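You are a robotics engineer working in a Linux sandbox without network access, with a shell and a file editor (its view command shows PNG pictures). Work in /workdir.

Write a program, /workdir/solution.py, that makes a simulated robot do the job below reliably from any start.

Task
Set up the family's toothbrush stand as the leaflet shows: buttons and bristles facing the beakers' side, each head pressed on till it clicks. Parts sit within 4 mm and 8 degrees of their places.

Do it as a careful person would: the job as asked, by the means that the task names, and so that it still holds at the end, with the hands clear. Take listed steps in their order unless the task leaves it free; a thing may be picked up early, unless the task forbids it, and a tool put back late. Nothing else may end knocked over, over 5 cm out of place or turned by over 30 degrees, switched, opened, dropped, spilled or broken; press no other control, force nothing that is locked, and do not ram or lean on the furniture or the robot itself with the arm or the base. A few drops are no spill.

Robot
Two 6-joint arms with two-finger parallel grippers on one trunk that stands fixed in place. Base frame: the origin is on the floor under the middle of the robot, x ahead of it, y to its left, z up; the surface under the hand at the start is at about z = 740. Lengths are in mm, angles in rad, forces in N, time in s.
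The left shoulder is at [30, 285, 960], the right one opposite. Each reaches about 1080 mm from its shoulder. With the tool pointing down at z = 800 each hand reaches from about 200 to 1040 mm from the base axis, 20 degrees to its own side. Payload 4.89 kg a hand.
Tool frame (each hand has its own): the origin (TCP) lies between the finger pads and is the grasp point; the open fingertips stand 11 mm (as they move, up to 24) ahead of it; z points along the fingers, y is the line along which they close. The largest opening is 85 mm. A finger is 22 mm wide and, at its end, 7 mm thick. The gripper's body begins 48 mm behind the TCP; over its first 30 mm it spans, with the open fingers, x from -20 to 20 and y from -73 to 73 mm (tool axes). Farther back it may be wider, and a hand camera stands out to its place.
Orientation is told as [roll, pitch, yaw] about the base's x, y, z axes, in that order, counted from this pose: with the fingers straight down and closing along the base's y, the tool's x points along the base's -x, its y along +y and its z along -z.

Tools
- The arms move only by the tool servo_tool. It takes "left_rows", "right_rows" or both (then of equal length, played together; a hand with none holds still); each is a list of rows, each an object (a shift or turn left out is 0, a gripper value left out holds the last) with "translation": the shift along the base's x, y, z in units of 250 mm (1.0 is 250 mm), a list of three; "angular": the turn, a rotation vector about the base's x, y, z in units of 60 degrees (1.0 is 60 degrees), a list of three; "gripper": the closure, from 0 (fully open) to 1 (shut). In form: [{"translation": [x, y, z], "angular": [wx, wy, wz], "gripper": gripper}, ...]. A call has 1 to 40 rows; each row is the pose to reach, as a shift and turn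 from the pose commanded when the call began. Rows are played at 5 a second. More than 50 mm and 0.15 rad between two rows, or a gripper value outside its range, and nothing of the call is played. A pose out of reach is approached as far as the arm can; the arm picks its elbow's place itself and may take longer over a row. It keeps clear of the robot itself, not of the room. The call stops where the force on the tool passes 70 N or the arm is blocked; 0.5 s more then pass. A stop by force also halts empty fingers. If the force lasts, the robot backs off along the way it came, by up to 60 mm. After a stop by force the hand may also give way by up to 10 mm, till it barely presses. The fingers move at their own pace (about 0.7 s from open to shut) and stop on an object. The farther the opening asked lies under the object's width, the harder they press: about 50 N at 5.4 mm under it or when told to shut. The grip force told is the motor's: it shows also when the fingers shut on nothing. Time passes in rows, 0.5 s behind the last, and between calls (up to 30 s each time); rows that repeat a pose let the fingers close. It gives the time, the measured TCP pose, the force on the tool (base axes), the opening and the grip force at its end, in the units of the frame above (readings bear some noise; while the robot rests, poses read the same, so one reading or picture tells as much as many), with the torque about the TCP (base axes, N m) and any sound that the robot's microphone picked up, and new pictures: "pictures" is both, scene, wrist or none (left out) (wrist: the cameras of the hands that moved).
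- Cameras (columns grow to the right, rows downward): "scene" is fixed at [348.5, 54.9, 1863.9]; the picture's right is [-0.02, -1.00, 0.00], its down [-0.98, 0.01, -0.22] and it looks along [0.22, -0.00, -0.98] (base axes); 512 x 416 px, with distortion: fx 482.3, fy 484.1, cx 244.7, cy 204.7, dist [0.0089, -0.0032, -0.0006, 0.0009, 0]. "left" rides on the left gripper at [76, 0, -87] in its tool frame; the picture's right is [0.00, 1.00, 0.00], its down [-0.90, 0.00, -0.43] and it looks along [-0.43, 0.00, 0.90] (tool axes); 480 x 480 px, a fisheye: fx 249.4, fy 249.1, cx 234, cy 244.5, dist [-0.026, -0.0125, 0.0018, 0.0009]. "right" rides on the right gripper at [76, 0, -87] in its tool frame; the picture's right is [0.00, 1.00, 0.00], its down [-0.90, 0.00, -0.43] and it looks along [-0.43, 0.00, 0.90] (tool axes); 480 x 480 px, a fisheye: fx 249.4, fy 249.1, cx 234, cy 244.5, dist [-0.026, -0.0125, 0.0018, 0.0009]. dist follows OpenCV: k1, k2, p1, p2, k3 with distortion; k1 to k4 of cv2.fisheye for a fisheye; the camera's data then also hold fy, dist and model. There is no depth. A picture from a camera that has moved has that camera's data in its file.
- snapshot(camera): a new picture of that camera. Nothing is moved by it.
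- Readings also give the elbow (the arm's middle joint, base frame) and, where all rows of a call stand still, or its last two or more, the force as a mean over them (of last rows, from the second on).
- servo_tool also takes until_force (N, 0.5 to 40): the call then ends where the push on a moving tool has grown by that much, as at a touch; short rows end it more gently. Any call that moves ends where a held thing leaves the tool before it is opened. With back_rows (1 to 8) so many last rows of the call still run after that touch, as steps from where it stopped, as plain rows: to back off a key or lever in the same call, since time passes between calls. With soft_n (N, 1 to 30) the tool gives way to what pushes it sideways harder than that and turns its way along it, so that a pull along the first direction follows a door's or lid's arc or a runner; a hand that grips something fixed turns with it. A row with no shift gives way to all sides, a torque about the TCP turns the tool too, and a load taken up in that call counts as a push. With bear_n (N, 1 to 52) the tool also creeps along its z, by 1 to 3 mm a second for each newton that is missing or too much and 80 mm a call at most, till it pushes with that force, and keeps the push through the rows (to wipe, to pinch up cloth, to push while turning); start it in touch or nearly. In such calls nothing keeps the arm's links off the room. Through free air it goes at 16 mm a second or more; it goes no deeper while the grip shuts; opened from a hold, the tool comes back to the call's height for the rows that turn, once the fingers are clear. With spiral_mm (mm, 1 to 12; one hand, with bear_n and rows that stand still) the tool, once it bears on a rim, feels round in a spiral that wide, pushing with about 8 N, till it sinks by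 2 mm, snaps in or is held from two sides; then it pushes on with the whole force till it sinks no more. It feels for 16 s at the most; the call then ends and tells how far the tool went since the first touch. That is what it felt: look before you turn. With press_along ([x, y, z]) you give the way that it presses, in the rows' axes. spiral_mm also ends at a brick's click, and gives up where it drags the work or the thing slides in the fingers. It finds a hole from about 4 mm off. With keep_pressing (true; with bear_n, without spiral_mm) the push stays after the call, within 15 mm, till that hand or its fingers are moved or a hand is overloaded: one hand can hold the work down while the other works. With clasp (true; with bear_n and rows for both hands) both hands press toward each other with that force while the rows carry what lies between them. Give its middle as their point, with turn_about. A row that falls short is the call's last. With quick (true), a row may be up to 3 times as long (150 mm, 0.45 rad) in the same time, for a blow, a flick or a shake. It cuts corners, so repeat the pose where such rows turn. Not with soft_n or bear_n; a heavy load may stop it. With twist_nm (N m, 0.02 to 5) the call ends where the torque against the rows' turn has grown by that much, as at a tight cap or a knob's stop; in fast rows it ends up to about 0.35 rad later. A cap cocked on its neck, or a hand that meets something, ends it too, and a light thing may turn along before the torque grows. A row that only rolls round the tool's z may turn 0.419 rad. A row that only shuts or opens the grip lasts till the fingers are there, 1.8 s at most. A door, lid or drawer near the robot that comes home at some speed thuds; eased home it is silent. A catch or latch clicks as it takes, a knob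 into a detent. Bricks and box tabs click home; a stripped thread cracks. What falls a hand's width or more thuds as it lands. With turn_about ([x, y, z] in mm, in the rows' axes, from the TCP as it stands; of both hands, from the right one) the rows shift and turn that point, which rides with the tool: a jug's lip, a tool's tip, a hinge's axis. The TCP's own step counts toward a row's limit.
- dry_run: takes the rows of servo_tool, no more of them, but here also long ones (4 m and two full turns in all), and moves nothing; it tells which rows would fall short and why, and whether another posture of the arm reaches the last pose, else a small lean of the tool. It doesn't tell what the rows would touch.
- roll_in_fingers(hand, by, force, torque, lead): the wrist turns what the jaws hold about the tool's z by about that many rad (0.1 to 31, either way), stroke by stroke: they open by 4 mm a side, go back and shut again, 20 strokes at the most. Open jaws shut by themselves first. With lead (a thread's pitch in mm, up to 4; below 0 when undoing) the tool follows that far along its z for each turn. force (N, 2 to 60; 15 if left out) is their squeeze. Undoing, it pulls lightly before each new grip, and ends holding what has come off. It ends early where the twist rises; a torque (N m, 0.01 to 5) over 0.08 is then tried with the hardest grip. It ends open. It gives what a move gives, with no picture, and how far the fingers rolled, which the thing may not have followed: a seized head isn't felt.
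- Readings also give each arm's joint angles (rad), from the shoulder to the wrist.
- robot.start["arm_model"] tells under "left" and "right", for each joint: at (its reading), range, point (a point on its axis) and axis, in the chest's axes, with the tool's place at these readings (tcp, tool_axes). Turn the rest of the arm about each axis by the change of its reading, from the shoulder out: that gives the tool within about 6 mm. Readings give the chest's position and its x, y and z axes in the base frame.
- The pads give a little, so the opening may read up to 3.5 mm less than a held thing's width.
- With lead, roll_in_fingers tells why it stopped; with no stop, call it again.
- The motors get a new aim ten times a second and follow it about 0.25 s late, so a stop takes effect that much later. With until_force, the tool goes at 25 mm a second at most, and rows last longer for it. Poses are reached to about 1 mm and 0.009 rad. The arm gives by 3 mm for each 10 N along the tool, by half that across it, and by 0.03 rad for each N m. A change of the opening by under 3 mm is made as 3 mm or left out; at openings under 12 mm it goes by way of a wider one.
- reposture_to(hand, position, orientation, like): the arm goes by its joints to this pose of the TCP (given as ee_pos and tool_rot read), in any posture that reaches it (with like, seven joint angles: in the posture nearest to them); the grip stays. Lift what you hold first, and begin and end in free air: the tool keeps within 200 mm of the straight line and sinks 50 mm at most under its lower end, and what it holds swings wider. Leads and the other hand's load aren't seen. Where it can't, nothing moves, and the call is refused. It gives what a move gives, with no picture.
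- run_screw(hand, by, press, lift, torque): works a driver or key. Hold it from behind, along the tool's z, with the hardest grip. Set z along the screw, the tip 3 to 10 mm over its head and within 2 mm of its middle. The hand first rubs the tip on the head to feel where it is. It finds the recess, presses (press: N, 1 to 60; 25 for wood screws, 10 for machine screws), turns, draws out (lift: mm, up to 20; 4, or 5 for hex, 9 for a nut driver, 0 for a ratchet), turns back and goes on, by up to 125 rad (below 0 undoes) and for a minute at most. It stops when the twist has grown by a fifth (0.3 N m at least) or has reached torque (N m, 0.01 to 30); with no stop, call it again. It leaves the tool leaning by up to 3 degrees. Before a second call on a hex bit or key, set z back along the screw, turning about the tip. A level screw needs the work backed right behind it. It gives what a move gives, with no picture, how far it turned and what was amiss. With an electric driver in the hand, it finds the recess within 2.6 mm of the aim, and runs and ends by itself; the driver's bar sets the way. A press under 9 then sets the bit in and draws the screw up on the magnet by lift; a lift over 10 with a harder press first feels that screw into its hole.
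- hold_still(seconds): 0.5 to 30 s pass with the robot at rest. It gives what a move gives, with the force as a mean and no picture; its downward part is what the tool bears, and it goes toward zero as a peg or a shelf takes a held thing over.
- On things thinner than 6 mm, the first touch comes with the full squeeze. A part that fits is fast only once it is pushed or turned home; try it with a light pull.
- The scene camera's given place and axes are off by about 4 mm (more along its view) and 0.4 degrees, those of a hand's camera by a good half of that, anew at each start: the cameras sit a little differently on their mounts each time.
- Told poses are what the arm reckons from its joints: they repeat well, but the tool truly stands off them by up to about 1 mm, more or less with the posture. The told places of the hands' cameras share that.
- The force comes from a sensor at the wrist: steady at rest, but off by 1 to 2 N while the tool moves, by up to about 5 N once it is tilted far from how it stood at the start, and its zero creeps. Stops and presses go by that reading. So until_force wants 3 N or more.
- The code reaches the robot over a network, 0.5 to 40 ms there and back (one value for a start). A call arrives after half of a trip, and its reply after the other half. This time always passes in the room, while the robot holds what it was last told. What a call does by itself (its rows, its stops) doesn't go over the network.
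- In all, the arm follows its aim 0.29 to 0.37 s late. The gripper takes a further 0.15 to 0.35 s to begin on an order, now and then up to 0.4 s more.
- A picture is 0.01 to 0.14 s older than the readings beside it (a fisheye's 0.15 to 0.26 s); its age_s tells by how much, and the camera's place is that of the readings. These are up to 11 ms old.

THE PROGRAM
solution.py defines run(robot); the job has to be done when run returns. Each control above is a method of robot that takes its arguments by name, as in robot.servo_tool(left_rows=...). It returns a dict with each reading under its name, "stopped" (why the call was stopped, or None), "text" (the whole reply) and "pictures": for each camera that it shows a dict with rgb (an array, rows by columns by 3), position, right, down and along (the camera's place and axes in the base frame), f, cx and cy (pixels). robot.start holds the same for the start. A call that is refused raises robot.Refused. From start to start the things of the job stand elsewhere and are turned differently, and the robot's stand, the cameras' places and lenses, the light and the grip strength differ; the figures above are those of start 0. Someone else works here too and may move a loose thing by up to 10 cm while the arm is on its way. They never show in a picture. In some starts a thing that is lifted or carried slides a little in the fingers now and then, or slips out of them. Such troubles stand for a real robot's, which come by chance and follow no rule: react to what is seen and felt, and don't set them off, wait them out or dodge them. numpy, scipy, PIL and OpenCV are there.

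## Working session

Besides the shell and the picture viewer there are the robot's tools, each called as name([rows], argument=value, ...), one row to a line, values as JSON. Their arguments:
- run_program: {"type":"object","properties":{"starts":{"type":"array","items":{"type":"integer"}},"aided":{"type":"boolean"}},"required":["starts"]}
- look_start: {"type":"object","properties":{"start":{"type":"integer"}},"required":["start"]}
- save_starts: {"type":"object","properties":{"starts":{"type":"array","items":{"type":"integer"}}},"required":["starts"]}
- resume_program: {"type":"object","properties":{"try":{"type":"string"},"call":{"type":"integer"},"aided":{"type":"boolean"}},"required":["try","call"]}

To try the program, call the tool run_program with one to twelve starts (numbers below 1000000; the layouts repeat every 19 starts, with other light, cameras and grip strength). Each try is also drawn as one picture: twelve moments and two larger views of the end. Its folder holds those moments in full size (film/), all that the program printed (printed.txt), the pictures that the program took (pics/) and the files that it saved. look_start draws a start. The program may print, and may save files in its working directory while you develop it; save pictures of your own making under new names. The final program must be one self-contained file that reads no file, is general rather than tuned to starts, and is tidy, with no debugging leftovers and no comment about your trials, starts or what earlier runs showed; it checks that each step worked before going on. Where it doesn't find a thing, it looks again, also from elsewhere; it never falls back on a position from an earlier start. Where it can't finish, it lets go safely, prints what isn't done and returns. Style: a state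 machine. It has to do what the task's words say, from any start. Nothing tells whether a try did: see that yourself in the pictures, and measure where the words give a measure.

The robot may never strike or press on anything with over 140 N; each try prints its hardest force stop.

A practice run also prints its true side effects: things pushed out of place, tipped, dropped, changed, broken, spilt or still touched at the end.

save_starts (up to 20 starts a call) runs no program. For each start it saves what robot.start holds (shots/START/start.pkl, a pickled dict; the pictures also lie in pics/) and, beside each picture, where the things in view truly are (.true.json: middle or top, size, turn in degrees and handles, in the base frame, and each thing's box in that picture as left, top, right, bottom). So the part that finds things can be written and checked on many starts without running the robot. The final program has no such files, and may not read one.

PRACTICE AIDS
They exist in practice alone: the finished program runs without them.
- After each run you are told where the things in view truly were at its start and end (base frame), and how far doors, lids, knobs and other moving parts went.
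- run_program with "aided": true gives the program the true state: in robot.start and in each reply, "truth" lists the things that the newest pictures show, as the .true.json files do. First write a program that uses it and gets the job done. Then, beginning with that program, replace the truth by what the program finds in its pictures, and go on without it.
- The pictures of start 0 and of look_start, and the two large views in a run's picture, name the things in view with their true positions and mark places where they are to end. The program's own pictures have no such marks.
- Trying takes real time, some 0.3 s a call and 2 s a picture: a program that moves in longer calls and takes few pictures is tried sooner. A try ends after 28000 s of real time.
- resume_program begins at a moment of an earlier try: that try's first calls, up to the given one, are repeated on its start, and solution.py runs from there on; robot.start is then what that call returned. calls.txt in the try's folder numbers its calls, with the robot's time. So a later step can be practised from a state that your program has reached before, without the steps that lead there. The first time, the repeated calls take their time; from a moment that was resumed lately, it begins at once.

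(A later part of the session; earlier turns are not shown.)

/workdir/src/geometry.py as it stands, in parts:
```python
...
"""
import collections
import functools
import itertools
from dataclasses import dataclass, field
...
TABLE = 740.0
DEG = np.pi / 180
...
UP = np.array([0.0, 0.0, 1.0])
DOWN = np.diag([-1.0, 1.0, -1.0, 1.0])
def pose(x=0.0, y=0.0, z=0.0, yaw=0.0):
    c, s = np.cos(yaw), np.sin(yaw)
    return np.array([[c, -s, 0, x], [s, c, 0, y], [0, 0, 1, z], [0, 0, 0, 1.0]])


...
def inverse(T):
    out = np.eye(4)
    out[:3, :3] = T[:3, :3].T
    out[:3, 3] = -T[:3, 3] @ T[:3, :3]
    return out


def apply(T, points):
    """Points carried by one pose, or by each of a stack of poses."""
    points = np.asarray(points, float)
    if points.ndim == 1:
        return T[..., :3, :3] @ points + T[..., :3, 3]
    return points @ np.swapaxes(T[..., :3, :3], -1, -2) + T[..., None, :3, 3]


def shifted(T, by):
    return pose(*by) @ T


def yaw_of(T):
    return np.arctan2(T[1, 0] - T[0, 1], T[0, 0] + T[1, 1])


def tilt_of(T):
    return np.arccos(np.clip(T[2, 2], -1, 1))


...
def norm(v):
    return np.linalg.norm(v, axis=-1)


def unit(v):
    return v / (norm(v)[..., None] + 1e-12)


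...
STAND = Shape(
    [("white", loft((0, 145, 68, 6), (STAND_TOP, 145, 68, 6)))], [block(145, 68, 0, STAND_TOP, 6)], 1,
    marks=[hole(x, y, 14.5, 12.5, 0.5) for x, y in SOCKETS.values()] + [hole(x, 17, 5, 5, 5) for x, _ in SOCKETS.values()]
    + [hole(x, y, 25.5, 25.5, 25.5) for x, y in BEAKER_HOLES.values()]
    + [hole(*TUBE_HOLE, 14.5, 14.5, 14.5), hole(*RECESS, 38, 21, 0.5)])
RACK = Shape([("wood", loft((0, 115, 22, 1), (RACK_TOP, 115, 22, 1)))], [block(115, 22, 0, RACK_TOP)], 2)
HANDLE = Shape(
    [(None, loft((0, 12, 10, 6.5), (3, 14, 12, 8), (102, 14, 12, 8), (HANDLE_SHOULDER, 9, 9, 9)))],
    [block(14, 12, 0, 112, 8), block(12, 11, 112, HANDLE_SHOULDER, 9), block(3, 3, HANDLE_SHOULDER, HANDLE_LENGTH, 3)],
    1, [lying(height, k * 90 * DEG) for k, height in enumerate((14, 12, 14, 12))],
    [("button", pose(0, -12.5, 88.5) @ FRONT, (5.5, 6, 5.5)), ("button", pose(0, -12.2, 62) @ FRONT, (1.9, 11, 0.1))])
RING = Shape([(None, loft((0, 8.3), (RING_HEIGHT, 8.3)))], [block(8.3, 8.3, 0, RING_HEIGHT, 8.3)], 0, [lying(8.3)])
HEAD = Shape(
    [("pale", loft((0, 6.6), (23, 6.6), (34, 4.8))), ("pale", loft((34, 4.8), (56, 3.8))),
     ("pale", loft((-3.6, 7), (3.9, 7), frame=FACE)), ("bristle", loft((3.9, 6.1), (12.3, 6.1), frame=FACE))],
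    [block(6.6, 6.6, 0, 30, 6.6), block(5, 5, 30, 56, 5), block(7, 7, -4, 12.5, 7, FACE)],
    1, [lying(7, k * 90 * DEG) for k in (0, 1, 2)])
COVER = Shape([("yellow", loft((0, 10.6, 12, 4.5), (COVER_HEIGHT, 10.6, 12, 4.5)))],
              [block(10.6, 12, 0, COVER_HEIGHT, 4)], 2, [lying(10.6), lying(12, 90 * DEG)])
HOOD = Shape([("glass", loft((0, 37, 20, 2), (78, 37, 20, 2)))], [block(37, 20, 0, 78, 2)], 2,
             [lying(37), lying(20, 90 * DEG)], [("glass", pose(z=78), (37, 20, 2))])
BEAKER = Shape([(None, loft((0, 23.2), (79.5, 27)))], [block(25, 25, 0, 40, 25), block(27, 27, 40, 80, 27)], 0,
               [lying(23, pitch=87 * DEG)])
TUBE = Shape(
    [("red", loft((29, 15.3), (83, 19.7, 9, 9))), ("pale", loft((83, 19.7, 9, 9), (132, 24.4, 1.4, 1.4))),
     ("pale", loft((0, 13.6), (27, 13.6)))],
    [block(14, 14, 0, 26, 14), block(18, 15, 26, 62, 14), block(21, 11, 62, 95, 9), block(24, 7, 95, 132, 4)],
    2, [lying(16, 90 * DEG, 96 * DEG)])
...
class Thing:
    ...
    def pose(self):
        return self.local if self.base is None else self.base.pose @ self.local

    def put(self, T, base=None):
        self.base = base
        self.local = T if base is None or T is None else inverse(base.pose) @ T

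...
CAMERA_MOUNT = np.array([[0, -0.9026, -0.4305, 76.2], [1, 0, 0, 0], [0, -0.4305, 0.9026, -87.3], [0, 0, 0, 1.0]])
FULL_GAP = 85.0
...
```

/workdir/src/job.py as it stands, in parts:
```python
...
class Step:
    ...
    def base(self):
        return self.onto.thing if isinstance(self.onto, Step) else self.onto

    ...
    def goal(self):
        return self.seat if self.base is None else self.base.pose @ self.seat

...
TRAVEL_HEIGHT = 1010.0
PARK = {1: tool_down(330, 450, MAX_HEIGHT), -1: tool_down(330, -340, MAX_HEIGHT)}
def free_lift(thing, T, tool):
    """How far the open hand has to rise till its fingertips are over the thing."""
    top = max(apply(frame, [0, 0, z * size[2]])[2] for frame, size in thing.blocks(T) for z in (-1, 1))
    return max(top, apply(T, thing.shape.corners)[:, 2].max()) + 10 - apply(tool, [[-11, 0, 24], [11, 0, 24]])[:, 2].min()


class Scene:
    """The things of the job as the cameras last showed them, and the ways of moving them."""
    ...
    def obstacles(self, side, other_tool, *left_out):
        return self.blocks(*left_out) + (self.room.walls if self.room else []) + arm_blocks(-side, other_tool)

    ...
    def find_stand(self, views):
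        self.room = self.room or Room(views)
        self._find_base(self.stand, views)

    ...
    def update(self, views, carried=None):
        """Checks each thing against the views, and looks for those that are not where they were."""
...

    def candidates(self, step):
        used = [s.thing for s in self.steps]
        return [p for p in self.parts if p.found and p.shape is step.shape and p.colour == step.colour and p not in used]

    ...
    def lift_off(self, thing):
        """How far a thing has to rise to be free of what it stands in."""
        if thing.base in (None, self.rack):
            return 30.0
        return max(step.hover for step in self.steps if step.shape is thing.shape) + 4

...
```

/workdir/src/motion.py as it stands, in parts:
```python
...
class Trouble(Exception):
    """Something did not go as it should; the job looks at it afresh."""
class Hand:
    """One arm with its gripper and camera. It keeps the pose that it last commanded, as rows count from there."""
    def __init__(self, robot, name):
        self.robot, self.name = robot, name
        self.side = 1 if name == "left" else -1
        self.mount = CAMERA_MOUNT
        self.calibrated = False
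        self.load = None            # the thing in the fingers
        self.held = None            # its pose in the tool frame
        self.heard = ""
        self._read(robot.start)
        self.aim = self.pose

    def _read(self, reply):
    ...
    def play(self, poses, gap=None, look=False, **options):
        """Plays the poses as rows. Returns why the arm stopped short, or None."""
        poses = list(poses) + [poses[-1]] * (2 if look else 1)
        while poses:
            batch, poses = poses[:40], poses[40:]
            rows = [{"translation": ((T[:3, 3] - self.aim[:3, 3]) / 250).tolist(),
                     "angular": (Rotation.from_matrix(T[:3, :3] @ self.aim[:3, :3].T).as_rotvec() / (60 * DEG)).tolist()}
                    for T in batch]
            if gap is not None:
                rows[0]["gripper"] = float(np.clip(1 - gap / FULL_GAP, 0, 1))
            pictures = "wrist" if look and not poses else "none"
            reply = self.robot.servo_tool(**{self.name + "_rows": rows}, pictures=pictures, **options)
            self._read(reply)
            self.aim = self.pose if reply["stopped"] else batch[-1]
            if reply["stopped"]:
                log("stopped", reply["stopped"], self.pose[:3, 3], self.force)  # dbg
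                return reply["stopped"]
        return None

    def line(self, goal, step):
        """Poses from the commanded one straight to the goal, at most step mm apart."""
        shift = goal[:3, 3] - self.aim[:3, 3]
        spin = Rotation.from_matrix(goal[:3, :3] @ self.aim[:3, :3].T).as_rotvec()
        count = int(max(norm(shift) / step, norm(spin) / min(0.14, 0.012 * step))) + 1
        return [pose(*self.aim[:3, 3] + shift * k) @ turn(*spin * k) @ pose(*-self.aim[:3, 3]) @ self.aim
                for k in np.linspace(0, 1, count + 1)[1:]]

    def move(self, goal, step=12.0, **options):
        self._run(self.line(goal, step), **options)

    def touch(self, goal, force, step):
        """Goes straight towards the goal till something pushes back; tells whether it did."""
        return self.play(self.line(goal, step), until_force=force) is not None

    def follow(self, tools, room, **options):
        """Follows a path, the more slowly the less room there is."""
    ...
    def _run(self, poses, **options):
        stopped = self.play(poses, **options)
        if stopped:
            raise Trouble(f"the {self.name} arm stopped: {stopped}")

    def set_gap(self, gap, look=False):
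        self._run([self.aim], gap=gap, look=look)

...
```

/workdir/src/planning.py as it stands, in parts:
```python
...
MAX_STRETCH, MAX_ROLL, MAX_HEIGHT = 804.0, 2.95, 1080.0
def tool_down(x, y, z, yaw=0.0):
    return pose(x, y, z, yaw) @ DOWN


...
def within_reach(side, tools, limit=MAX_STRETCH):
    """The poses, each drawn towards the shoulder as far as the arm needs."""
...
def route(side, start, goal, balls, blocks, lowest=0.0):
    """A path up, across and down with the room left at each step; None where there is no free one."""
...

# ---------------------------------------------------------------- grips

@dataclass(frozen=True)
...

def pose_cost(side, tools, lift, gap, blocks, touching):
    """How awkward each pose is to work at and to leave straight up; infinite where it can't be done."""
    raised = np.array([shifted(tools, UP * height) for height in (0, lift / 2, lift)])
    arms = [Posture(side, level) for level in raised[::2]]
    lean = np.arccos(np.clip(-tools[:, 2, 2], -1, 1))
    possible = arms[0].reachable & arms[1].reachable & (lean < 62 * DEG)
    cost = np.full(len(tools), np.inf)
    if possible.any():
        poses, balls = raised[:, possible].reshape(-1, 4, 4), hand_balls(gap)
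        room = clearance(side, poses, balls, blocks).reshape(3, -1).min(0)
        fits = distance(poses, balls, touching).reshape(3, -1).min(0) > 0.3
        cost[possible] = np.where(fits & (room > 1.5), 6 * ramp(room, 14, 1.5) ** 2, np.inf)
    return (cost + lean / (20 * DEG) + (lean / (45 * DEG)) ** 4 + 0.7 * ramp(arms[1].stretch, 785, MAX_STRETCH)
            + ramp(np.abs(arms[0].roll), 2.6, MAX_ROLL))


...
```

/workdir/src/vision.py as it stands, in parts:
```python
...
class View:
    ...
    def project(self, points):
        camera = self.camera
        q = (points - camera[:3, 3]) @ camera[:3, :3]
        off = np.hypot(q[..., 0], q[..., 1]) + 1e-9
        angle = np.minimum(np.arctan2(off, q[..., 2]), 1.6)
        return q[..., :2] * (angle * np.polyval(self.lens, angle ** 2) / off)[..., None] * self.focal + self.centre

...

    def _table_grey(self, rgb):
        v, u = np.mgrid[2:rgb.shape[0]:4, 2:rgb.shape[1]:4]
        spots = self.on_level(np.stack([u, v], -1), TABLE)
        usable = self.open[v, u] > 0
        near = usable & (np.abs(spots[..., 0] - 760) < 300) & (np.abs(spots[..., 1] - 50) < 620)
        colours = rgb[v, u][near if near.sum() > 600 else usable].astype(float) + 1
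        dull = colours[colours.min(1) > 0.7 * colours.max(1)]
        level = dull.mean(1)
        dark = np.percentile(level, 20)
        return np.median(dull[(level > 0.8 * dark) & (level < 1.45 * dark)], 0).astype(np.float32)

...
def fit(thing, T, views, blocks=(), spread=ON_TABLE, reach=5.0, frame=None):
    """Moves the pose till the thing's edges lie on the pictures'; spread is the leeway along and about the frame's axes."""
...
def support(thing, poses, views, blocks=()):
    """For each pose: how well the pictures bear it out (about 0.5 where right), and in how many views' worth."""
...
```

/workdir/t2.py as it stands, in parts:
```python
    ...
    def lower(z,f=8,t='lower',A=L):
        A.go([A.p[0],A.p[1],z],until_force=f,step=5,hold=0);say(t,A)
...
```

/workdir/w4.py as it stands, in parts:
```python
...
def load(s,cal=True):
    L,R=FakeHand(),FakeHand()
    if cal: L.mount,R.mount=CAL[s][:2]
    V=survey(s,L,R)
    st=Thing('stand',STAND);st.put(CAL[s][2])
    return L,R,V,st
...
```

View /workdir/start0/pics/000_scene.png

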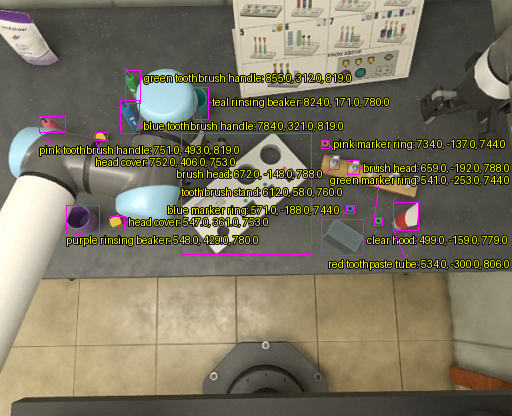

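```bash
cd /workdir && cat runs/010_start0/printed.txt | cut -c1-330 | head -120; grep -h "stopped" runs/*/printed.txt | cut -c1-250 | sort | uniq -c | sort -rn | head; head -30 runs/010_start0/calls.txt | cut -c1-200
```

```text
grip [ 247.9 -383.7  858.2] F [ 0.1 -0.2  0.1] gap 27.2 49.4   
lower [-105.1   37.9  866. ] F [-0.5  0.2  0.9] gap 27.2 50.0  STOP 
grip [-228.    29.2  765.1] F [-0.6 -0.3  0.2] gap 16.7 49.8   
lower [-105.6   38.   903.2] F [0.1 0.1 1.1] gap 16.7 49.6  STOP 
grip [-199.4   82.3  806.2] F [-0.6  0.   0.2] gap 13.1 48.8   
on [-105.6   37.5  948.5] F [-0.   0.1  4.9] gap 13.1 49.3   
press [-105.1   38.1  946.1] F [-0.1 -0.4  6.4] gap 13.1 49.4   
press [-105.4   37.8  945.9] F [0.1 0.1 7.5] gap 13.1 49.6   
press [-105.2   37.5  945.3] F [-0.1  0.1 11.4] gap 13.1 49.5   
press [-105.5   37.5  945. ] F [ 0.2 -0.2 14.1] gap 13.1 49.6   
press [-105.7   37.8  944.4] F [ 0.5 -0.4 17.2] gap 13.1 49.4   
press [-105.9   37.1  943.7] F [ 0.9 -0.2 20.6] gap 13.1 49.6   
press [-105.6   36.9  943.4] F [ 0.5  0.5 22.5] gap 13.1 49.2   
press [-105.9   37.6  939. ] F [ 0.5  0.5 18.4] gap 13.1 49.5 ['heard: snap']  
press [-105.6   37.3  939. ] F [ 0.3  0.4 21.2] gap 13.1 49.0   
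press [-106.    37.6  938.9] F [ 0.8  0.3 24.7] gap 13.1 49.3   
press [-106.2   37.3  938.8] F [ 1.2  0.7 28.4] gap 13.1 49.1   
press [-106.2   36.9  938.6] F [ 1.2  1.5 32.1] gap 13.1 49.4   
press [-106.1   37.2  938.5] F [ 1.2  0.8 36. ] gap 13.1 49.4   
press [-106.3   37.2  938.5] F [ 1.5  0.9 39.5] gap 13.1 49.5   
_grip_force: 49.5
left_joint angles: [0.49, 0.67, 0.0, 1.197, 1.883, 1.571, -1.967]
left_elbow: [288.9, 290.4, 1292.9]
right_ee_pos: [519.4, -380.3, 1110.8]
right_tool_rot: [-0.002, -0.002, -0.002]
right_contact_force: [-0.2, 0.4, -0.1]
right_torque: [-0.05, -0.02, 0.03]
right_finger_gap: 85.1
right_grip_force: 0.1
right_joint angles: [-0.208, -0.115, 0.0, 1.763, 1.649, 1.573, -0.206]
right_elbow: [13.8, -402.9, 1382.2]
left joints allow a turn about the tool's z of: [1.047, -4.887]
chest position: [-0.9, 0.2, 960.0]
chest axes: [[1.0, 0.0, 0.0009], [0.0, 1.0, -0.0001], [-0.0009, 0.0001, 1.0]]
back [-105.6   37.9  938.5] F [-0.5  0.2 17.7] gap 13.1 49.3   
pull [-105.3   37.6  938.5] F [-0.7  0.3 13.5] gap 13.1 49.3   
back [-105.8   37.9  938.5] F [ 0.1  0.2 17.4] gap 13.1 49.1   
[('sh handle', [-105.2, 37.6, 827.0], 129.0, 0, [748.0, 907.0]), ('rker ring', [-106.0, 38.3, 882.0], 179.0, 0, [878.0, 887.0]), ('rush head', [-105.6, 34.0, 921.0], 129.0, 0, [887.0, 955.0])]
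grip [ 109.  -196.3  770. ] F [-0.6  0.6  0.7] gap 20.9 50.0   
off 0 0 0 [-104.5   33.4  974.5] F [-0.9  0.2  1.3] gap 20.9 49.7   
off 0 -1.5 0 [-105.    31.5  974.8] F [-0.5  0.4  0.7] gap 20.9 49.7   
off 0 1.5 0 [-105.4   35.   985.2] F [-0.8  0.5  1. ] gap 20.9 50.1  STOP 
off 1.5 0 0 [-103.2   33.6  985.1] F [-0.8 -0.1  1.6] gap 20.9 49.9  STOP 
off -2.5 0 0 [-107.5   33.8  984.8] F [-0.3  0.1  1.4] gap 20.9 50.0  STOP 
off 0 -3 0 [-105.4   30.8  974.9] F [-0.5  0.4  0.5] gap 20.9 49.9   
off 0 3 0 [-105.1   36.2  985. ] F [-0.7  0.1  1.1] gap 20.9 50.1  STOP 
off 0 0 8 [-105.4   33.3  984.8] F [0.2 1.  0.7] gap 20.9 49.7  STOP 
lower [-104.9   32.8  984.8] F [0.2 0.4 0.8] gap 20.9 50.4  STOP 
harder [-104.7   32.6  984.7] F [-0.6  0.6  1.6] gap 20.9 49.9  STOP 
lower [-104.6   32.5  984.6] F [-0.4  0.1  2.9] gap 20.9 49.8  STOP 
[('sh handle', [-105.2, 37.6, 827.0], 129.0, 0, [748.0, 907.0]), ('rker ring', [-106.0, 38.3, 882.0], 178.0, 1, [878.0, 887.0]), ('ead cover', [-104.6, 38.4, 961.0], 129.0, 28, [944.0, 979.0]), ('rush head', [-105.6, 34.0, 921.0], 129.0, 1, [886.0, 956.0])]
grip [-225.8  120.7  806.5] F [-0.7  0.6  0.3] gap 13.1 49.0   
on [ 69.5 -24.6 821.3] F [ 2.9  2.3 15.7] gap 13.1 49.5   
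press [ 69.4 -24.6 820.9] F [ 3.9  2.7 18.6] gap 13.1 49.3   
press [ 69.3 -24.9 820.4] F [ 4.6  2.9 23.2] gap 13.1 49.1   
press [ 69.2 -24.9 820.1] F [ 5.3  3.5 26. ] gap 13.1 49.5   
back [ 69.3 -24.9 820.1] F [1.7 1.7 7.4] gap 13.1 50.0   
[('ead cover', [-104.6, 38.4, 961.0], 129.0, 28, [944.0, 979.0]), ('rush head', [-105.6, 34.0, 921.0], 129.0, 0, [887.0, 956.0]), ('rush head', [69.6, -28.4, 802.0], 129.0, 0, [768.0, 837.0])]
grip [-96.6 225.3 811.8] F [-0.4  0.1  0.5] gap 40.0 18.1   
off 0 0 0 [ 88.2 -30.5 841. ] F [-1.2  1.  -0.1] gap 40.0 18.5  STOP 
off 1.5 0 0 [ 89.3 -29.9 839.6] F [-0.8 -0.3 -0.7] gap 40.0 18.3  STOP 
off 0 1.5 0 [ 87.8 -28.4 842.9] F [-0.5  0.7  0.4] gap 40.0 18.5  STOP 
off -2.5 0 0 [ 85.  -30.4 838.5] F [-0.9  0.3  0.3] gap 40.0 18.3  STOP 
off 0 -2.5 0 [ 88.4 -32.7 843.5] F [0.2 0.5 0.6] gap 40.0 18.9  STOP 
off 0 0 3 [ 87.4 -29.4 843.1] F [0.2 1.3 0.9] gap 40.0 18.2  STOP 
lower [ 88.1 -29.8 837.7] F [-0.4  0.2 -0.4] gap 40.0 18.6  STOP 
[('ead cover', [-104.6, 38.4, 961.0], 129.0, 27, [944.0, 979.0]), ('lear hood', [89.0, -30.0, 806.0], 130.0, 6, [763.0, 848.0]), ('rush head', [-105.6, 34.0, 921.0], 129.0, 0, [887.0, 956.0]), ('rush head', [69.6, -28.4, 802.0], 129.0, 0, [768.0, 837.0])]
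      2 stopped stopped in row 4 (left hand): the force on the tool changed by as much as was asked; the commanded pose now lies on the row's line, as far along as the tool got
      1 stopped stopped in row 9 (left hand): the force on the tool changed by as much as was asked; the commanded pose now lies on the row's line, as far along as the tool got
      1 stopped stopped in row 7 (left hand): the force on the tool changed by as much as was asked; the commanded pose now lies on the row's line, as far along as the tool got
      1 stopped stopped in row 2 (right hand): the force on the tool passed its limit at 73 N (the readings are from after the stop) (hand on the other arm); the commanded pose is now the measured one
      1 stopped stopped in row 11 (left hand): the force on the tool changed by as much as was asked; the commanded pose now lies on the row's line, as far along as the tool got
      1 stopped stopped in row 10 (left hand): the force on the tool changed by as much as was asked; the commanded pose now lies on the row's line, as far along as the tool got
      1 stopped in row 7 (left hand): the arm was blocked; the commanded pose is now the measured one
      1 lower [652.7 -44.7 966. ] F [ 0.2 -0.5  1.6] T [ 6.  4. -2.] gap 20.9 49.9 ["stopped in row 10 (left hand): the force on the tool changed by as much as was asked; the commanded pose now lies on the row's line, as far along as the tool got"]
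      1 lower [650.5 -47.2 903.6] F [ 0.2 -0.1  0.8] T [ 3.  2. -1.] gap 15.7 49.5 ["stopped in row 9 (left hand): the force on the tool changed by as much as was asked; the commanded pose now lies on the row's line, as far along as the tool got"]
      1 lower [650.4 -47.2 945.5] F [-0.1 -0.8  0.7] T [11. -3. -1.] gap 12.8 49.5 ["stopped in row 7 (left hand): the force on the tool changed by as much as was asked; the commanded pose now lies on the row's line, as far along as the tool got"]
1 1.7 s servo_tool
2 4.0 s servo_tool
3 6.1 s servo_tool
4 8.6 s servo_tool
5 10.7 s servo_tool
6 14.0 s servo_tool
7 14.0 s snapshot
8 16.9 s servo_tool
9 20.2 s servo_tool
10 23.1 s servo_tool
11 26.4 s servo_tool
12 26.4 s snapshot
13 29.3 s servo_tool
14 32.6 s servo_tool
15 36.3 s servo_tool
16 37.4 s servo_tool
17 39.9 s servo_tool
18 42.2 s servo_tool
19 44.6 s servo_tool
20 46.5 s servo_tool
21 51.0 s servo_tool
22 53.1 s servo_tool
23 55.3 s servo_tool
24 57.4 s servo_tool
25 58.9 s servo_tool
26 58.9 s snapshot
27 60.6 s servo_tool
28 61.7 s servo_tool
29 64.8 s servo_tool
30 67.1 s servo_tool
```

```bash
cd /workdir && python - <<'E'
import pickle
for s in range(19):
    st=pickle.load(open(f'shots/{s}/start.pkl','rb'))
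    print(s,st['left_ee_pos'],st['left_tool_rot'],st['right_ee_pos'],st['right_tool_rot'],st['left_finger_gap'])
print(st.keys())
E
cat runs/010_start0/pics/012_left.json 2>/dev/null || ls runs/010_start0/pics | head -30
```

```text
0 [615.0, 159.5, 1001.3] [0.0, -0.002, -0.002] [664.3, -307.5, 1076.7] [-0.002, 0.0, 0.0] 85.1
1 [642.3, 76.3, 1009.9] [0.0, 0.0, 0.0] [551.7, -390.4, 1051.5] [-0.001, 0.0, 0.0] 85.3
2 [550.2, 228.3, 1092.7] [0.0, 0.0, 0.0] [661.4, -360.2, 1091.0] [-0.004, -0.002, 0.0] 85.2
3 [613.4, 215.2, 1071.8] [0.0, 0.0, -0.002] [668.9, -363.4, 1081.0] [-0.005, 0.0, 0.0] 85.2
4 [551.5, 252.9, 1042.8] [0.0, -0.002, 0.0] [649.4, -331.4, 1019.5] [0.0, 0.0, 0.0] 85.3
5 [622.8, 204.9, 1068.3] [0.0, -0.002, 0.0] [671.0, -352.8, 1055.3] [-0.004, -0.002, 0.0] 85.3
6 [587.6, 84.8, 1049.2] [0.0, 0.002, 0.0] [552.8, -418.7, 1011.3] [-0.002, 0.0, 0.002] 85.1
7 [613.3, 159.6, 1083.1] [0.0, 0.0, 0.0] [547.4, -368.8, 1060.9] [-0.003, -0.001, 0.0] 85.3
8 [627.4, 276.7, 1053.5] [0.0, 0.0, -0.002] [587.7, -277.1, 1074.2] [0.0, 0.0, 0.0] 85.2
9 [551.4, 101.0, 1080.0] [0.0, 0.0, 0.0] [639.0, -461.9, 1092.6] [0.0, -0.002, -0.001] 85.1
10 [605.3, 178.8, 1028.0] [0.0, -0.002, -0.002] [527.4, -190.0, 1022.7] [0.0, -0.002, -0.002] 85.1
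11 [524.1, 346.4, 1052.1] [0.0, 0.002, 0.0] [606.0, -136.1, 1022.4] [0.002, 0.0, -0.002] 85.1
12 [552.7, 91.8, 1041.6] [0.0, 0.0, 0.0] [528.3, -359.6, 1047.1] [0.0, 0.0, 0.0] 85.3
13 [662.6, 274.4, 1000.6] [0.0, 0.0, 0.0] [520.5, -207.7, 1077.3] [0.0, 0.0, 0.0] 85.2
14 [535.8, 163.4, 1022.7] [0.0, -0.002, -0.004] [658.2, -276.2, 1031.0] [0.0, 0.0, 0.0] 85.2
15 [408.3, 584.1, 1038.1] [0.0, 0.0, 0.0] [549.8, -328.7, 999.0] [0.0, 0.0, 0.0] 85.2
16 [608.1, 186.7, 1048.0] [0.0, -0.002, 0.0] [571.9, -307.7, 1006.7] [0.0, 0.002, -0.002] 85.0
17 [569.2, 202.6, 1006.2] [0.0, -0.002, 0.0] [597.0, -268.1, 1041.7] [0.0, -0.002, 0.0] 85.0
18 [523.1, 202.3, 1059.5] [0.0, 0.0, 0.0] [633.3, -306.3, 1087.9] [-0.002, 0.0, 0.0] 85.3
dict_keys(['stopped', 'text', 't', 'left_ee_pos', 'left_tool_rot', 'left_contact_force', 'left_torque', 'left_finger_gap', 'left_grip_force', 'left_joint angles', 'left_elbow', 'right_ee_pos', 'right_tool_rot', 'right_contact_force', 'right_torque', 'right_finger_gap', 'right_grip_force', 'right_joint angles', 'right_elbow', 'chest position', 'chest axes', 'pictures', 'arm_model'])
000_left.json
000_left.png
000_right.json
000_right.png
000_scene.json
000_scene.png
002_left.json
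002_left.png
002_right.json
002_right.png
003_left.json
003_left.png
003_right.json
003_right.png
005_left.json
005_left.png
005_right.json
005_right.png
006_left.json
006_left.png
006_right.json
006_right.png
009_left.json
009_left.png
011_left.json
011_left.png
016_right.json
016_right.png
018_right.json
018_right.png
```

```bash
cd /workdir && cat > src/machine.py <<'E'
# ---------------------------------------------------------------- the state machine

class State(Enum):
    SURVEY = auto()         # look the whole table over and find every thing
    CHOOSE = auto()         # take the next open step, with a hand and a grip for it
    APPROACH = auto()       # bring the open hand over the part and see that all is still in place
    GRASP = auto()
    CARRY = auto()
    ALIGN = auto()          # look at the part and its place together, and bring the one over the other
    INSERT = auto()
    PRESS = auto()
    RELEASE = auto()
    VERIFY = auto()
    RECOVER = auto()        # get the hand clear after any trouble
    FINISH = auto()
    DONE = auto()


SURVEY_SPOTS = {1: [(520, 440), (740, 440), (740, 150), (520, 130)],
                -1: [(520, -50), (740, -110), (740, -300), (520, -300)]}
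SURVEY_VARIANTS = [(0, 0, 0), (0, -50, 70), (-30, 50, -70), (-60, 0, 150)]      # shift in x and y, turn in degrees
CALIBRATION_TURNS = {1: (-90, 70), -1: (-60, 100)}
FEELING = [(0, 0)] + [(r * np.cos(a), r * np.sin(a)) for r, count in ((1.3, 4), (2.4, 8))
                      for a in np.arange(count) * 2 * np.pi / count]
MAX_TRIES, MAX_TROUBLES = 6, 40


class Job:
    """One method for each state; each returns the state that follows."""

    def __init__(self, robot):
        self.hands = {hand.side: hand for hand in (Hand(robot, "left"), Hand(robot, "right"))}
        self.scene = Scene()
        self.hand = self.step = self.plan = None
        self.tries = collections.Counter()
        self.searches = 0           # surveys since the last step was done
        self.troubles = 0
        self.inspected = False

    # ------------------------------------------------------------ moving about

    def way(self, hand, goal, lowest=TRAVEL_HEIGHT):
        blocks = self.scene.obstacles(hand.side, self.hands[-hand.side].aim, hand.load)
        return route(hand.side, hand.aim, goal, hand.balls, blocks, lowest)

    def travel(self, hand, goal, lowest=TRAVEL_HEIGHT, **options):
        path = self.way(hand, goal, lowest)
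        if path is None:
            raise Trouble(f"the {hand.name} hand finds no free way")
        hand.follow(*path, **options)

    def park(self, hand):
        if norm((hand.aim - PARK[hand.side])[:3, 3]) > 10:
            self.travel(hand, PARK[hand.side], MAX_HEIGHT)

    def look_from(self, hand, tools):
        """Views from those of the poses that the hand can get to, with the other hand out of the way."""
        self.park(self.hands[-hand.side])
        views = []
        for tool in tools:
            path = self.way(hand, within_reach(hand.side, tool[None])[0])
            if path:
                hand.follow(*path, look=True, gap=None if hand.load else FULL_GAP)
                views.append(hand.view().without(hand.load, hand.held))
        return views

    # ------------------------------------------------------------ the states

    def survey(self):
        scene = self.scene
        dx, dy, yaw = SURVEY_VARIANTS[self.searches % len(SURVEY_VARIANTS)]
        self.searches += 1
        hands = sorted(self.hands.values(), key=lambda hand: -hand.aim[0, 3])
        hands = [hand for hand in hands if hand.load is None or hand.calibrated]
        views = [hand.view() for hand in hands if hand.picture and not scene.room]
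        for hand in hands:
            views += self.look_from(hand, [tool_down(x + dx, y + dy, MAX_HEIGHT, yaw * DEG) for x, y in SURVEY_SPOTS[hand.side]])
        scene.find_stand(views)
        if not scene.stand.found:
            return State.SURVEY if self.searches <= len(SURVEY_VARIANTS) else State.RECOVER
        for hand in hands[::-1]:
            if not hand.calibrated:
                self.calibrate(hand, [view for view in views if view.hand is hand])
        load = self.hand and self.hand.load
        scene.update(views, load)
        log("found", [(t.name, t.pose[:3, 3].round(1).tolist(), round(yaw_of(t.pose) / DEG)) for t in scene.known])  # dbg
        return State.CARRY if load else State.CHOOSE

    def calibrate(self, hand, views):
        stand = self.scene.stand
        x, y = stand.pose[:2, 3]
        views += self.look_from(hand, [tool_down(min(x, 740), y, 1030, yaw * DEG) for yaw in CALIBRATION_TURNS[hand.side]])
        result = calibrate(hand, stand, views, self.scene.blocks(stand))
        log("calibrated", hand.name, round(result.share, 2), result.pose[:2, 3], (inverse(CAMERA_MOUNT) @ hand.mount)[:3, 3])  # dbg
        if not result.good:
            hand.mount = CAMERA_MOUNT
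            raise Trouble(f"the {hand.name} camera doesn't show the stand clearly")
        hand.calibrated = True
        stand.put(result.pose)

    def choose(self):
        scene = self.scene
        for step in scene.open_steps:
            if step.base is None or self.tries[step] >= MAX_TRIES:
                continue
            self.step, self.plan = scene.choose(step)
            if self.plan:
                self.tries[step] += 1
                self.hand, self.inspected = self.hands[self.plan.side], False
                log("==", self.step.name, self.hand.name, self.plan.grip.turns[0], round(self.plan.cost, 1), round(tilt_of(self.plan.grasp @ DOWN) / DEG))  # dbg
                return State.APPROACH
            if self.searches <= len(SURVEY_VARIANTS):
                return State.SURVEY
            self.tries[step] = MAX_TRIES
        if self.inspected:
            return State.FINISH
        self.inspected = True
        return State.SURVEY

    def approach(self):
        hand, plan, thing = self.hand, self.plan, self.plan.thing
        self.park(self.hands[-hand.side])
        hand.gap = plan.grip.opening
        pick = thing.pose @ plan.grasp
        path = self.way(hand, shifted(pick, UP * free_lift(thing, thing.pose, pick)))
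        if path is None:
            raise Trouble(f"there is no free way to the {thing.name}")
        for tools, room in split_at_descent(path):
            hand.follow(tools, room, gap=plan.grip.opening, look=True)
            view = hand.view()
            moved = self.scene.moved(view, thing)
            if moved:
                raise Trouble(f"the {moved.name} is not where it was")
        if not self.scene.refine(thing, view):
            raise Trouble(f"the {thing.name} can't be made out")
        hand.trim(view)
        return State.GRASP

    def grasp(self):
        hand, plan, thing, grip = self.hand, self.plan, self.plan.thing, self.plan.grip
        pick = thing.pose @ plan.grasp
        hand.move(shifted(pick, UP * (hand.aim - pick)[2, 3]), 6)
        if hand.touch(pick, 6, 5) and (hand.aim - pick)[2, 3] > 2:
            raise Trouble(f"the fingers meet something on their way down to the {thing.name}")
        for tighter in (0, 1.3, 2.6):
            hand.set_gap(grip.width - grip.squeeze - tighter, look=True)
            log("grip", round(hand.gap, 1), hand.squeeze, hand.force)  # dbg
            if hand.squeeze > 9:
                break
            hand.set_gap(grip.release)
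        if hand.squeeze < 9 or not grip.width - grip.squeeze - 3 < hand.gap < grip.width + 2:
            raise Trouble(f"the fingers don't hold the {thing.name} as they should")
        view = hand.view()
        hand.load, hand.held = thing, between_pads(thing, inverse(view.tool) @ thing.pose, plan)
        self.locate_load(view, (2, 0.5, 0.05, 0.003, 0.003, 0.02))
        lift = self.scene.lift_off(thing)
        thing.put(None)
        hand.move(shifted(hand.aim, UP * lift), 6)
        return State.CARRY

    def locate_load(self, view, spread):
        """Measures how the thing sits in the fingers; spread is its leeway along the pads, across them and upward."""
        hand = self.hand
        T = view.tool @ hand.held
        across = hand.held[1, :3]
        frame = T @ pose(z=self.plan.grip.height, yaw=np.arctan2(-across[0], across[1]))
        result = fit(hand.load, T, [view], self.scene.blocks(hand.load), spread, 4, frame)
        log("  load", brief(inverse(frame) @ result.pose @ inverse(T) @ frame), round(result.share, 2), result.count)  # dbg
        keep(view, hand.load, T, result.pose, self.scene)  # dbg
        if result.good:
            hand.held = inverse(view.tool) @ result.pose
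        return result.good

    def tool_over_seat(self, height):
        return self.step.goal @ pose(z=height, yaw=self.plan.spin) @ inverse(self.hand.held)

    def check_load(self):
        if self.hand.squeeze < 4:
            raise Trouble(f"the {self.hand.load.name} has slipped out of the fingers")

    def carry(self):
        hand = self.hand
        self.park(self.hands[-hand.side])
        self.check_load()
        path = self.way(hand, self.tool_over_seat(self.step.hover + 4), 0)
        if path is None:
            raise Trouble(f"there is no free way for the {hand.load.name}")
        hand.follow(*path, look=True)
        return State.ALIGN

    def align(self):
        hand, step = self.hand, self.step
        for height in [step.hover] * (step.over > 0) + [step.entry + 5] * 3:
            self.check_load()
            view = hand.view()
            self.locate_load(view, (0.5, 0.3, 2.5, 0.004, 0.03, 0.01))
            if step.base and not self.scene.refine(step.base, view.without(hand.load, hand.held)):
                raise Trouble(f"the {step.base.name} is not where it was")
            hand.trim(view)
            miss = inverse(step.goal @ pose(yaw=self.plan.spin)) @ view.tool @ hand.held
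            log("  miss", brief(miss))  # dbg
            if height < step.entry + 6 and miss[2, 3] < step.entry + 12 and norm(miss[:2, 3]) < 0.6 and tilt_of(miss) < 1.2 * DEG:
                break
            hand.move(self.tool_over_seat(max(height, miss[2, 3] - 3)), 4, more=True)
            hand.move(self.tool_over_seat(height), 6, look=True)
        return State.INSERT

    def height_over_seat(self):
        return (self.hand.pose - self.tool_over_seat(0))[2, 3]

    def insert(self):
        hand, step = self.hand, self.step
        for offset in FEELING:
            aside = step.goal[:3, :2] @ offset
            hand.move(shifted(self.tool_over_seat(step.entry + 3), aside), 4)
            hand.touch(shifted(self.tool_over_seat(-3), aside), 4, 2.5)
            self.check_load()
            log("  insert", np.round(offset, 1), round(self.height_over_seat(), 1), "of", step.entry, hand.force)  # dbg
            if self.height_over_seat() < max(step.entry - 3.5, 2):
                break
            hand.move(shifted(self.tool_over_seat(step.entry + 3), aside), 4)
        else:
            raise Trouble(f"the {hand.load.name} doesn't go into its place")
        return State.PRESS if step.push or self.height_over_seat() > 1.5 else State.RELEASE

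    def press(self):
        hand, step = self.hand, self.step
        hand.heard = ""
        for _ in range(30):
            limit = step.push or 10
            if "snap" in hand.heard or hand.force[2] > limit or not step.push and self.height_over_seat() < 1:
                break
            down = np.clip(0.4 * (limit - hand.force[2]) + 1, 2, 5)
            hand.move(shifted(hand.aim, [*np.clip(0.1 * hand.force[:2], -0.6, 0.6), -down]), 2.5)
            log("  press", round(self.height_over_seat(), 1), hand.force, hand.heard)  # dbg
        while hand.force[2] > 4:
            hand.move(shifted(hand.aim, UP * max(0.45 * hand.force[2], 1.5)), 5)
            log("  ease", round(self.height_over_seat(), 1), hand.force)  # dbg
        return State.RELEASE

    def release(self):
        hand, thing = self.hand, self.hand.load
        thing.put(hand.pose @ hand.held, self.step.base)
        hand.set_gap(self.plan.grip.release)
        hand.load = None
        hand.move(shifted(hand.aim, UP * free_lift(thing, thing.pose, hand.aim)), 8, look=True)
        return State.VERIFY

    def verify(self):
        step, thing = self.step, self.plan.thing
        view = self.hand.view()
        seated = step.goal @ pose(yaw=self.plan.spin)
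        result = fit(thing, seated, [view], self.scene.blocks(thing), (1, 1, 3, 0.03, 0.03, 0.1), 4)
        keep(view, thing, seated, result.pose, self.scene)  # dbg
        log("  verify", brief(inverse(seated) @ result.pose), round(result.share, 2), result.count, self.hand.heard)  # dbg
        thing.put(seated, step.base)
        step.thing = thing
        self.searches = 0
        return State.CHOOSE

    def recover(self):
        self.troubles += 1
        hand = self.hand
        if self.plan:
            self.scene.failed[self.plan.key] += 1
        if hand:
            if hand.load and hand.squeeze < 4:
                hand.load = None
            if hand.load is None and hand.squeeze > 4:
                hand.set_gap(min(hand.gap + 8, FULL_GAP))
            hand.move(within_reach(hand.side, shifted(hand.aim, UP * np.clip(MAX_HEIGHT - hand.aim[2, 3], 0, 90))[None])[0], 8)
        return State.SURVEY if self.troubles < 6 else State.FINISH

    def finish(self):
        for hand in self.hands.values():
            self.park(hand)
        undone = [step.name for step in self.scene.open_steps]
        print("Not done: " + ", ".join(undone) if undone else "The toothbrush stand is set up.")
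        return State.DONE


def run(robot):
    job = Job(robot)
    state = State.SURVEY
    while state is not State.DONE:
        try:
            state = getattr(job, state.name.lower())()
        except (Trouble, robot.Refused) as trouble:
            print(f"{state.name.capitalize()}: {trouble}")
            state = State.DONE if state is State.FINISH else State.RECOVER
E
python - <<'E'
import re
p='/workdir/src/motion.py';s=open(p).read()
s=s.replace('''            self._read(reply)
            self.aim = self.pose if reply["stopped"] else batch[-1]
            if reply["stopped"]:
                log("stopped", reply["stopped"], self.pose[:3, 3], self.force)  # dbg
                return reply["stopped"]
''','''            self._read(reply)
            self.aim = self.pose if reply["stopped"] else batch[-1]
            if reply["stopped"]:
                return reply["stopped"]
''')
s=s.replace('''        return self.play(self.line(goal, step), until_force=force) is not None
''','''        start, way = self.aim, unit((goal - self.aim)[:3, 3])
        stopped = self.play(self.line(goal, step), until_force=force)
        if stopped and "as was asked" not in stopped:
            raise Trouble(f"the {self.name} arm {stopped}")
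        if stopped:
            self.aim = shifted(start, way * (way @ (self.pose - start)[:3, 3]))
        return bool(stopped)

    def trim(self, view):
        """Counts further moves from where the hand was seen to stand."""
        log("  trim", brief(inverse(self.aim) @ view.tool), (self.pose - view.tool)[:3, 3])  # dbg
        self.aim = view.tool
''')
s=s.replace('''raise Trouble(f"the {self.name} arm stopped: {stopped}")''','''raise Trouble(f"the {self.name} arm {stopped}")''')
open(p,'w').write(s)

p='/workdir/src/machine.py';s=open(p).read()
s=s.replace(", 4, more=True)",", 4)")
open(p,'w').write(s)

p='/workdir/src/vision.py';s=open(p).read()
s=s.replace('''    def _table_grey(self, rgb):''','''    def without(self, thing, held):
        """The same view with the thing that the hand holds blanked out."""
        if thing is None:
            return self
        view = copy.copy(self)
        view.open = self.open.copy()
        for _, piece in thing.pieces:
            hull = cv2.convexHull(np.round(self.project(apply(self.tool @ held, piece.reshape(-1, 3)))).astype(np.int32))
            cv2.fillConvexPoly(view.open, hull, 0)
            cv2.polylines(view.open, [hull], True, 0, 5)
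        return view

    def _table_grey(self, rgb):''')
open(p,'w').write(s)

p='/workdir/src/geometry.py';s=open(p).read()
s=s.replace("import collections\n","import collections\nimport copy\n")
open(p,'w').write(s)

p='/workdir/src/planning.py';s=open(p).read()
s=s.replace('''# ---------------------------------------------------------------- grips
''','''def split_at_descent(path):
    """The path as its high part and, where it is worth a look first, the way down."""
    tools, room = path
    heights = tools[:, 2, 3]
    top = np.flatnonzero(heights > heights.max() - 0.5)[-1] + 1
    return [(tools[:top], room[:top]), (tools[top:], room[top:])] if heights.max() - heights[-1] > 25 else [path]


# ---------------------------------------------------------------- grips
''')
s=s.replace('''def pose_cost(''','''def between_pads(thing, held, plan):
    """The thing's pose in the tool frame once the closing pads have centred it and squared it up."""
    spot = apply(held, UP * plan.grip.height)
    squared = inverse(plan.grasp)
    x, _, z = spot - apply(squared, UP * plan.grip.height)
    return pose(x, 0, z) @ squared


def pose_cost(''')
open(p,'w').write(s)

p='/workdir/src/job.py';s=open(p).read()
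s=s.replace('''    def candidates(self, step):''','''    def moved(self, view, target):
        """A thing near the target that the view doesn't show in its place, or None."""
        for thing in self.known:
            if thing.base is None and norm((thing.pose - target.pose)[:2, 3]) < 250:
                blocks = self.blocks(thing)
                (score,), (amount,) = support(thing, [thing.pose], [view], blocks)
                result = fit(thing, thing.pose, [view], blocks, reach=4)  # dbg
                if amount > 0.3 and (score < 0.25 or result.share < 0.5):  # dbg
                    log("  weak", thing.name, round(score, 2), round(amount, 2), round(result.share, 2), result.count)  # dbg
                if amount > 0.6 and score < 0.1:
                    return thing
        return None

    def refine(self, thing, view):
        """Measures a thing, and what it stands in, afresh from a close view. Tells whether it was made out."""
        if thing.base:
            based = self.refine(thing.base, view)
        start = thing.pose
        if thing is self.stand:
            start = pose(*start[:2, 3], TABLE, yaw_of(start))
            spread, frame = (3, 3, 1, 0.003, 0.003, 0.02), None
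        elif thing.base is None:
            spread, frame = (3, 3, 1e-3, 1e-5, 1e-5, 0.15), None
        elif thing.base is self.rack:
            spread, frame = (0.7, 0.7, 1e-3, 1e-5, 1e-5, 0.15), start
        elif thing.base is self.stand:
            spread, frame = (0.4, 0.4, 0.1, 0.01, 0.01, 0.01), start
        else:
            spread, frame = (0.2, 0.2, 0.2, 0.005, 0.005, 0.04), start
        result = fit(thing, start, [view], self.blocks(thing), spread, 4, frame)
        keep(view, thing, start, result.pose, self)  # dbg
        log("  refine", thing.name, brief(inverse(start) @ result.pose), round(result.share, 2), result.count)  # dbg
        seen = result.share > 0.35 and result.count >= 12
        if seen:
            thing.put(result.pose, thing.base)
        return seen or bool(thing.base and based)

    def candidates(self, step):''')
open(p,'w').write(s)
E
cat > build.py <<'E'
"""build.py [final]: concatenate src into solution.py; without 'final' the debug lines stay in"""
import sys,re
final='final' in sys.argv
parts=[open(f'/workdir/src/{m}.py').read().strip('\n') for m in ('geometry','vision','planning','motion','job','machine')]
s='\n\n\n'.join(parts)+'\n'
if final:
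    s=''.join(l for l in s.splitlines(True) if not l.rstrip().endswith('# dbg'))
else:
    s+='\n\n'+open('/workdir/dbg.py').read()
open('/workdir/solution.py','w').write(s)
compile(s,'solution.py','exec');print(len(s.splitlines()),'lines')
E
cat > dbg.py <<'E'
import pickle, time as _time
_N = [0, 0.0]
_KEPT = []
np.set_printoptions(precision=1, suppress=True, linewidth=250)
def log(*a):
    print(f"[{_N[0]}]", *a, flush=True)
def brief(T):
    return " ".join(f"{v:.1f}" for v in T[:3, 3]) + " / " + " ".join(f"{v:.1f}" for v in Rotation.from_matrix(T[:3, :3]).as_rotvec() / DEG)
_SH = dict(STAND=STAND, RACK=RACK, HANDLE=HANDLE, RING=RING, HEAD=HEAD, COVER=COVER, HOOD=HOOD, BEAKER=BEAKER, TUBE=TUBE)
def _shape(t):
    return next((k for k, v in _SH.items() if v is t.shape), None)
def keep(view, thing, before, after, scene):
    h = view.hand
    _KEPT.append(dict(call=_N[0], hand=h.name, gap=h.gap, mount=h.mount, name=thing.name, shape=_shape(thing), colour=thing.colour,
                      before=before, after=after, load=h.load and (_shape(h.load), h.load.colour, h.held), own=thing is h.load,
                      things=[(t.name, _shape(t), t.colour, t.pose, t is thing) for t in scene.known], room=scene.room.blocks))
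class _Counted:
    def __init__(s, r):
        s.r, s.start, s.Refused = r, r.start, r.Refused
    def __getattr__(s, k):
        def f(**kw):
            _N[0] += 1
            o = getattr(s.r, k)(**kw)
            _N[1] = o.get("t", _N[1])
            for l in o["text"].splitlines():
                if not l.startswith(("left", "right", "chest", "t:", "pic", "heard: snap")) and "as was asked" not in l and "pics/" not in l:
                    log("TEXT", l[:300])
            return o
        return f
_run = run
def run(robot):
    try:
        _run(_Counted(robot))
    finally:
        log("t", _N[1], "cpu", round(_time.process_time()))
        pickle.dump(_KEPT, open("kept.pkl", "wb"))
E
python build.py
```

```text
1744 lines
```

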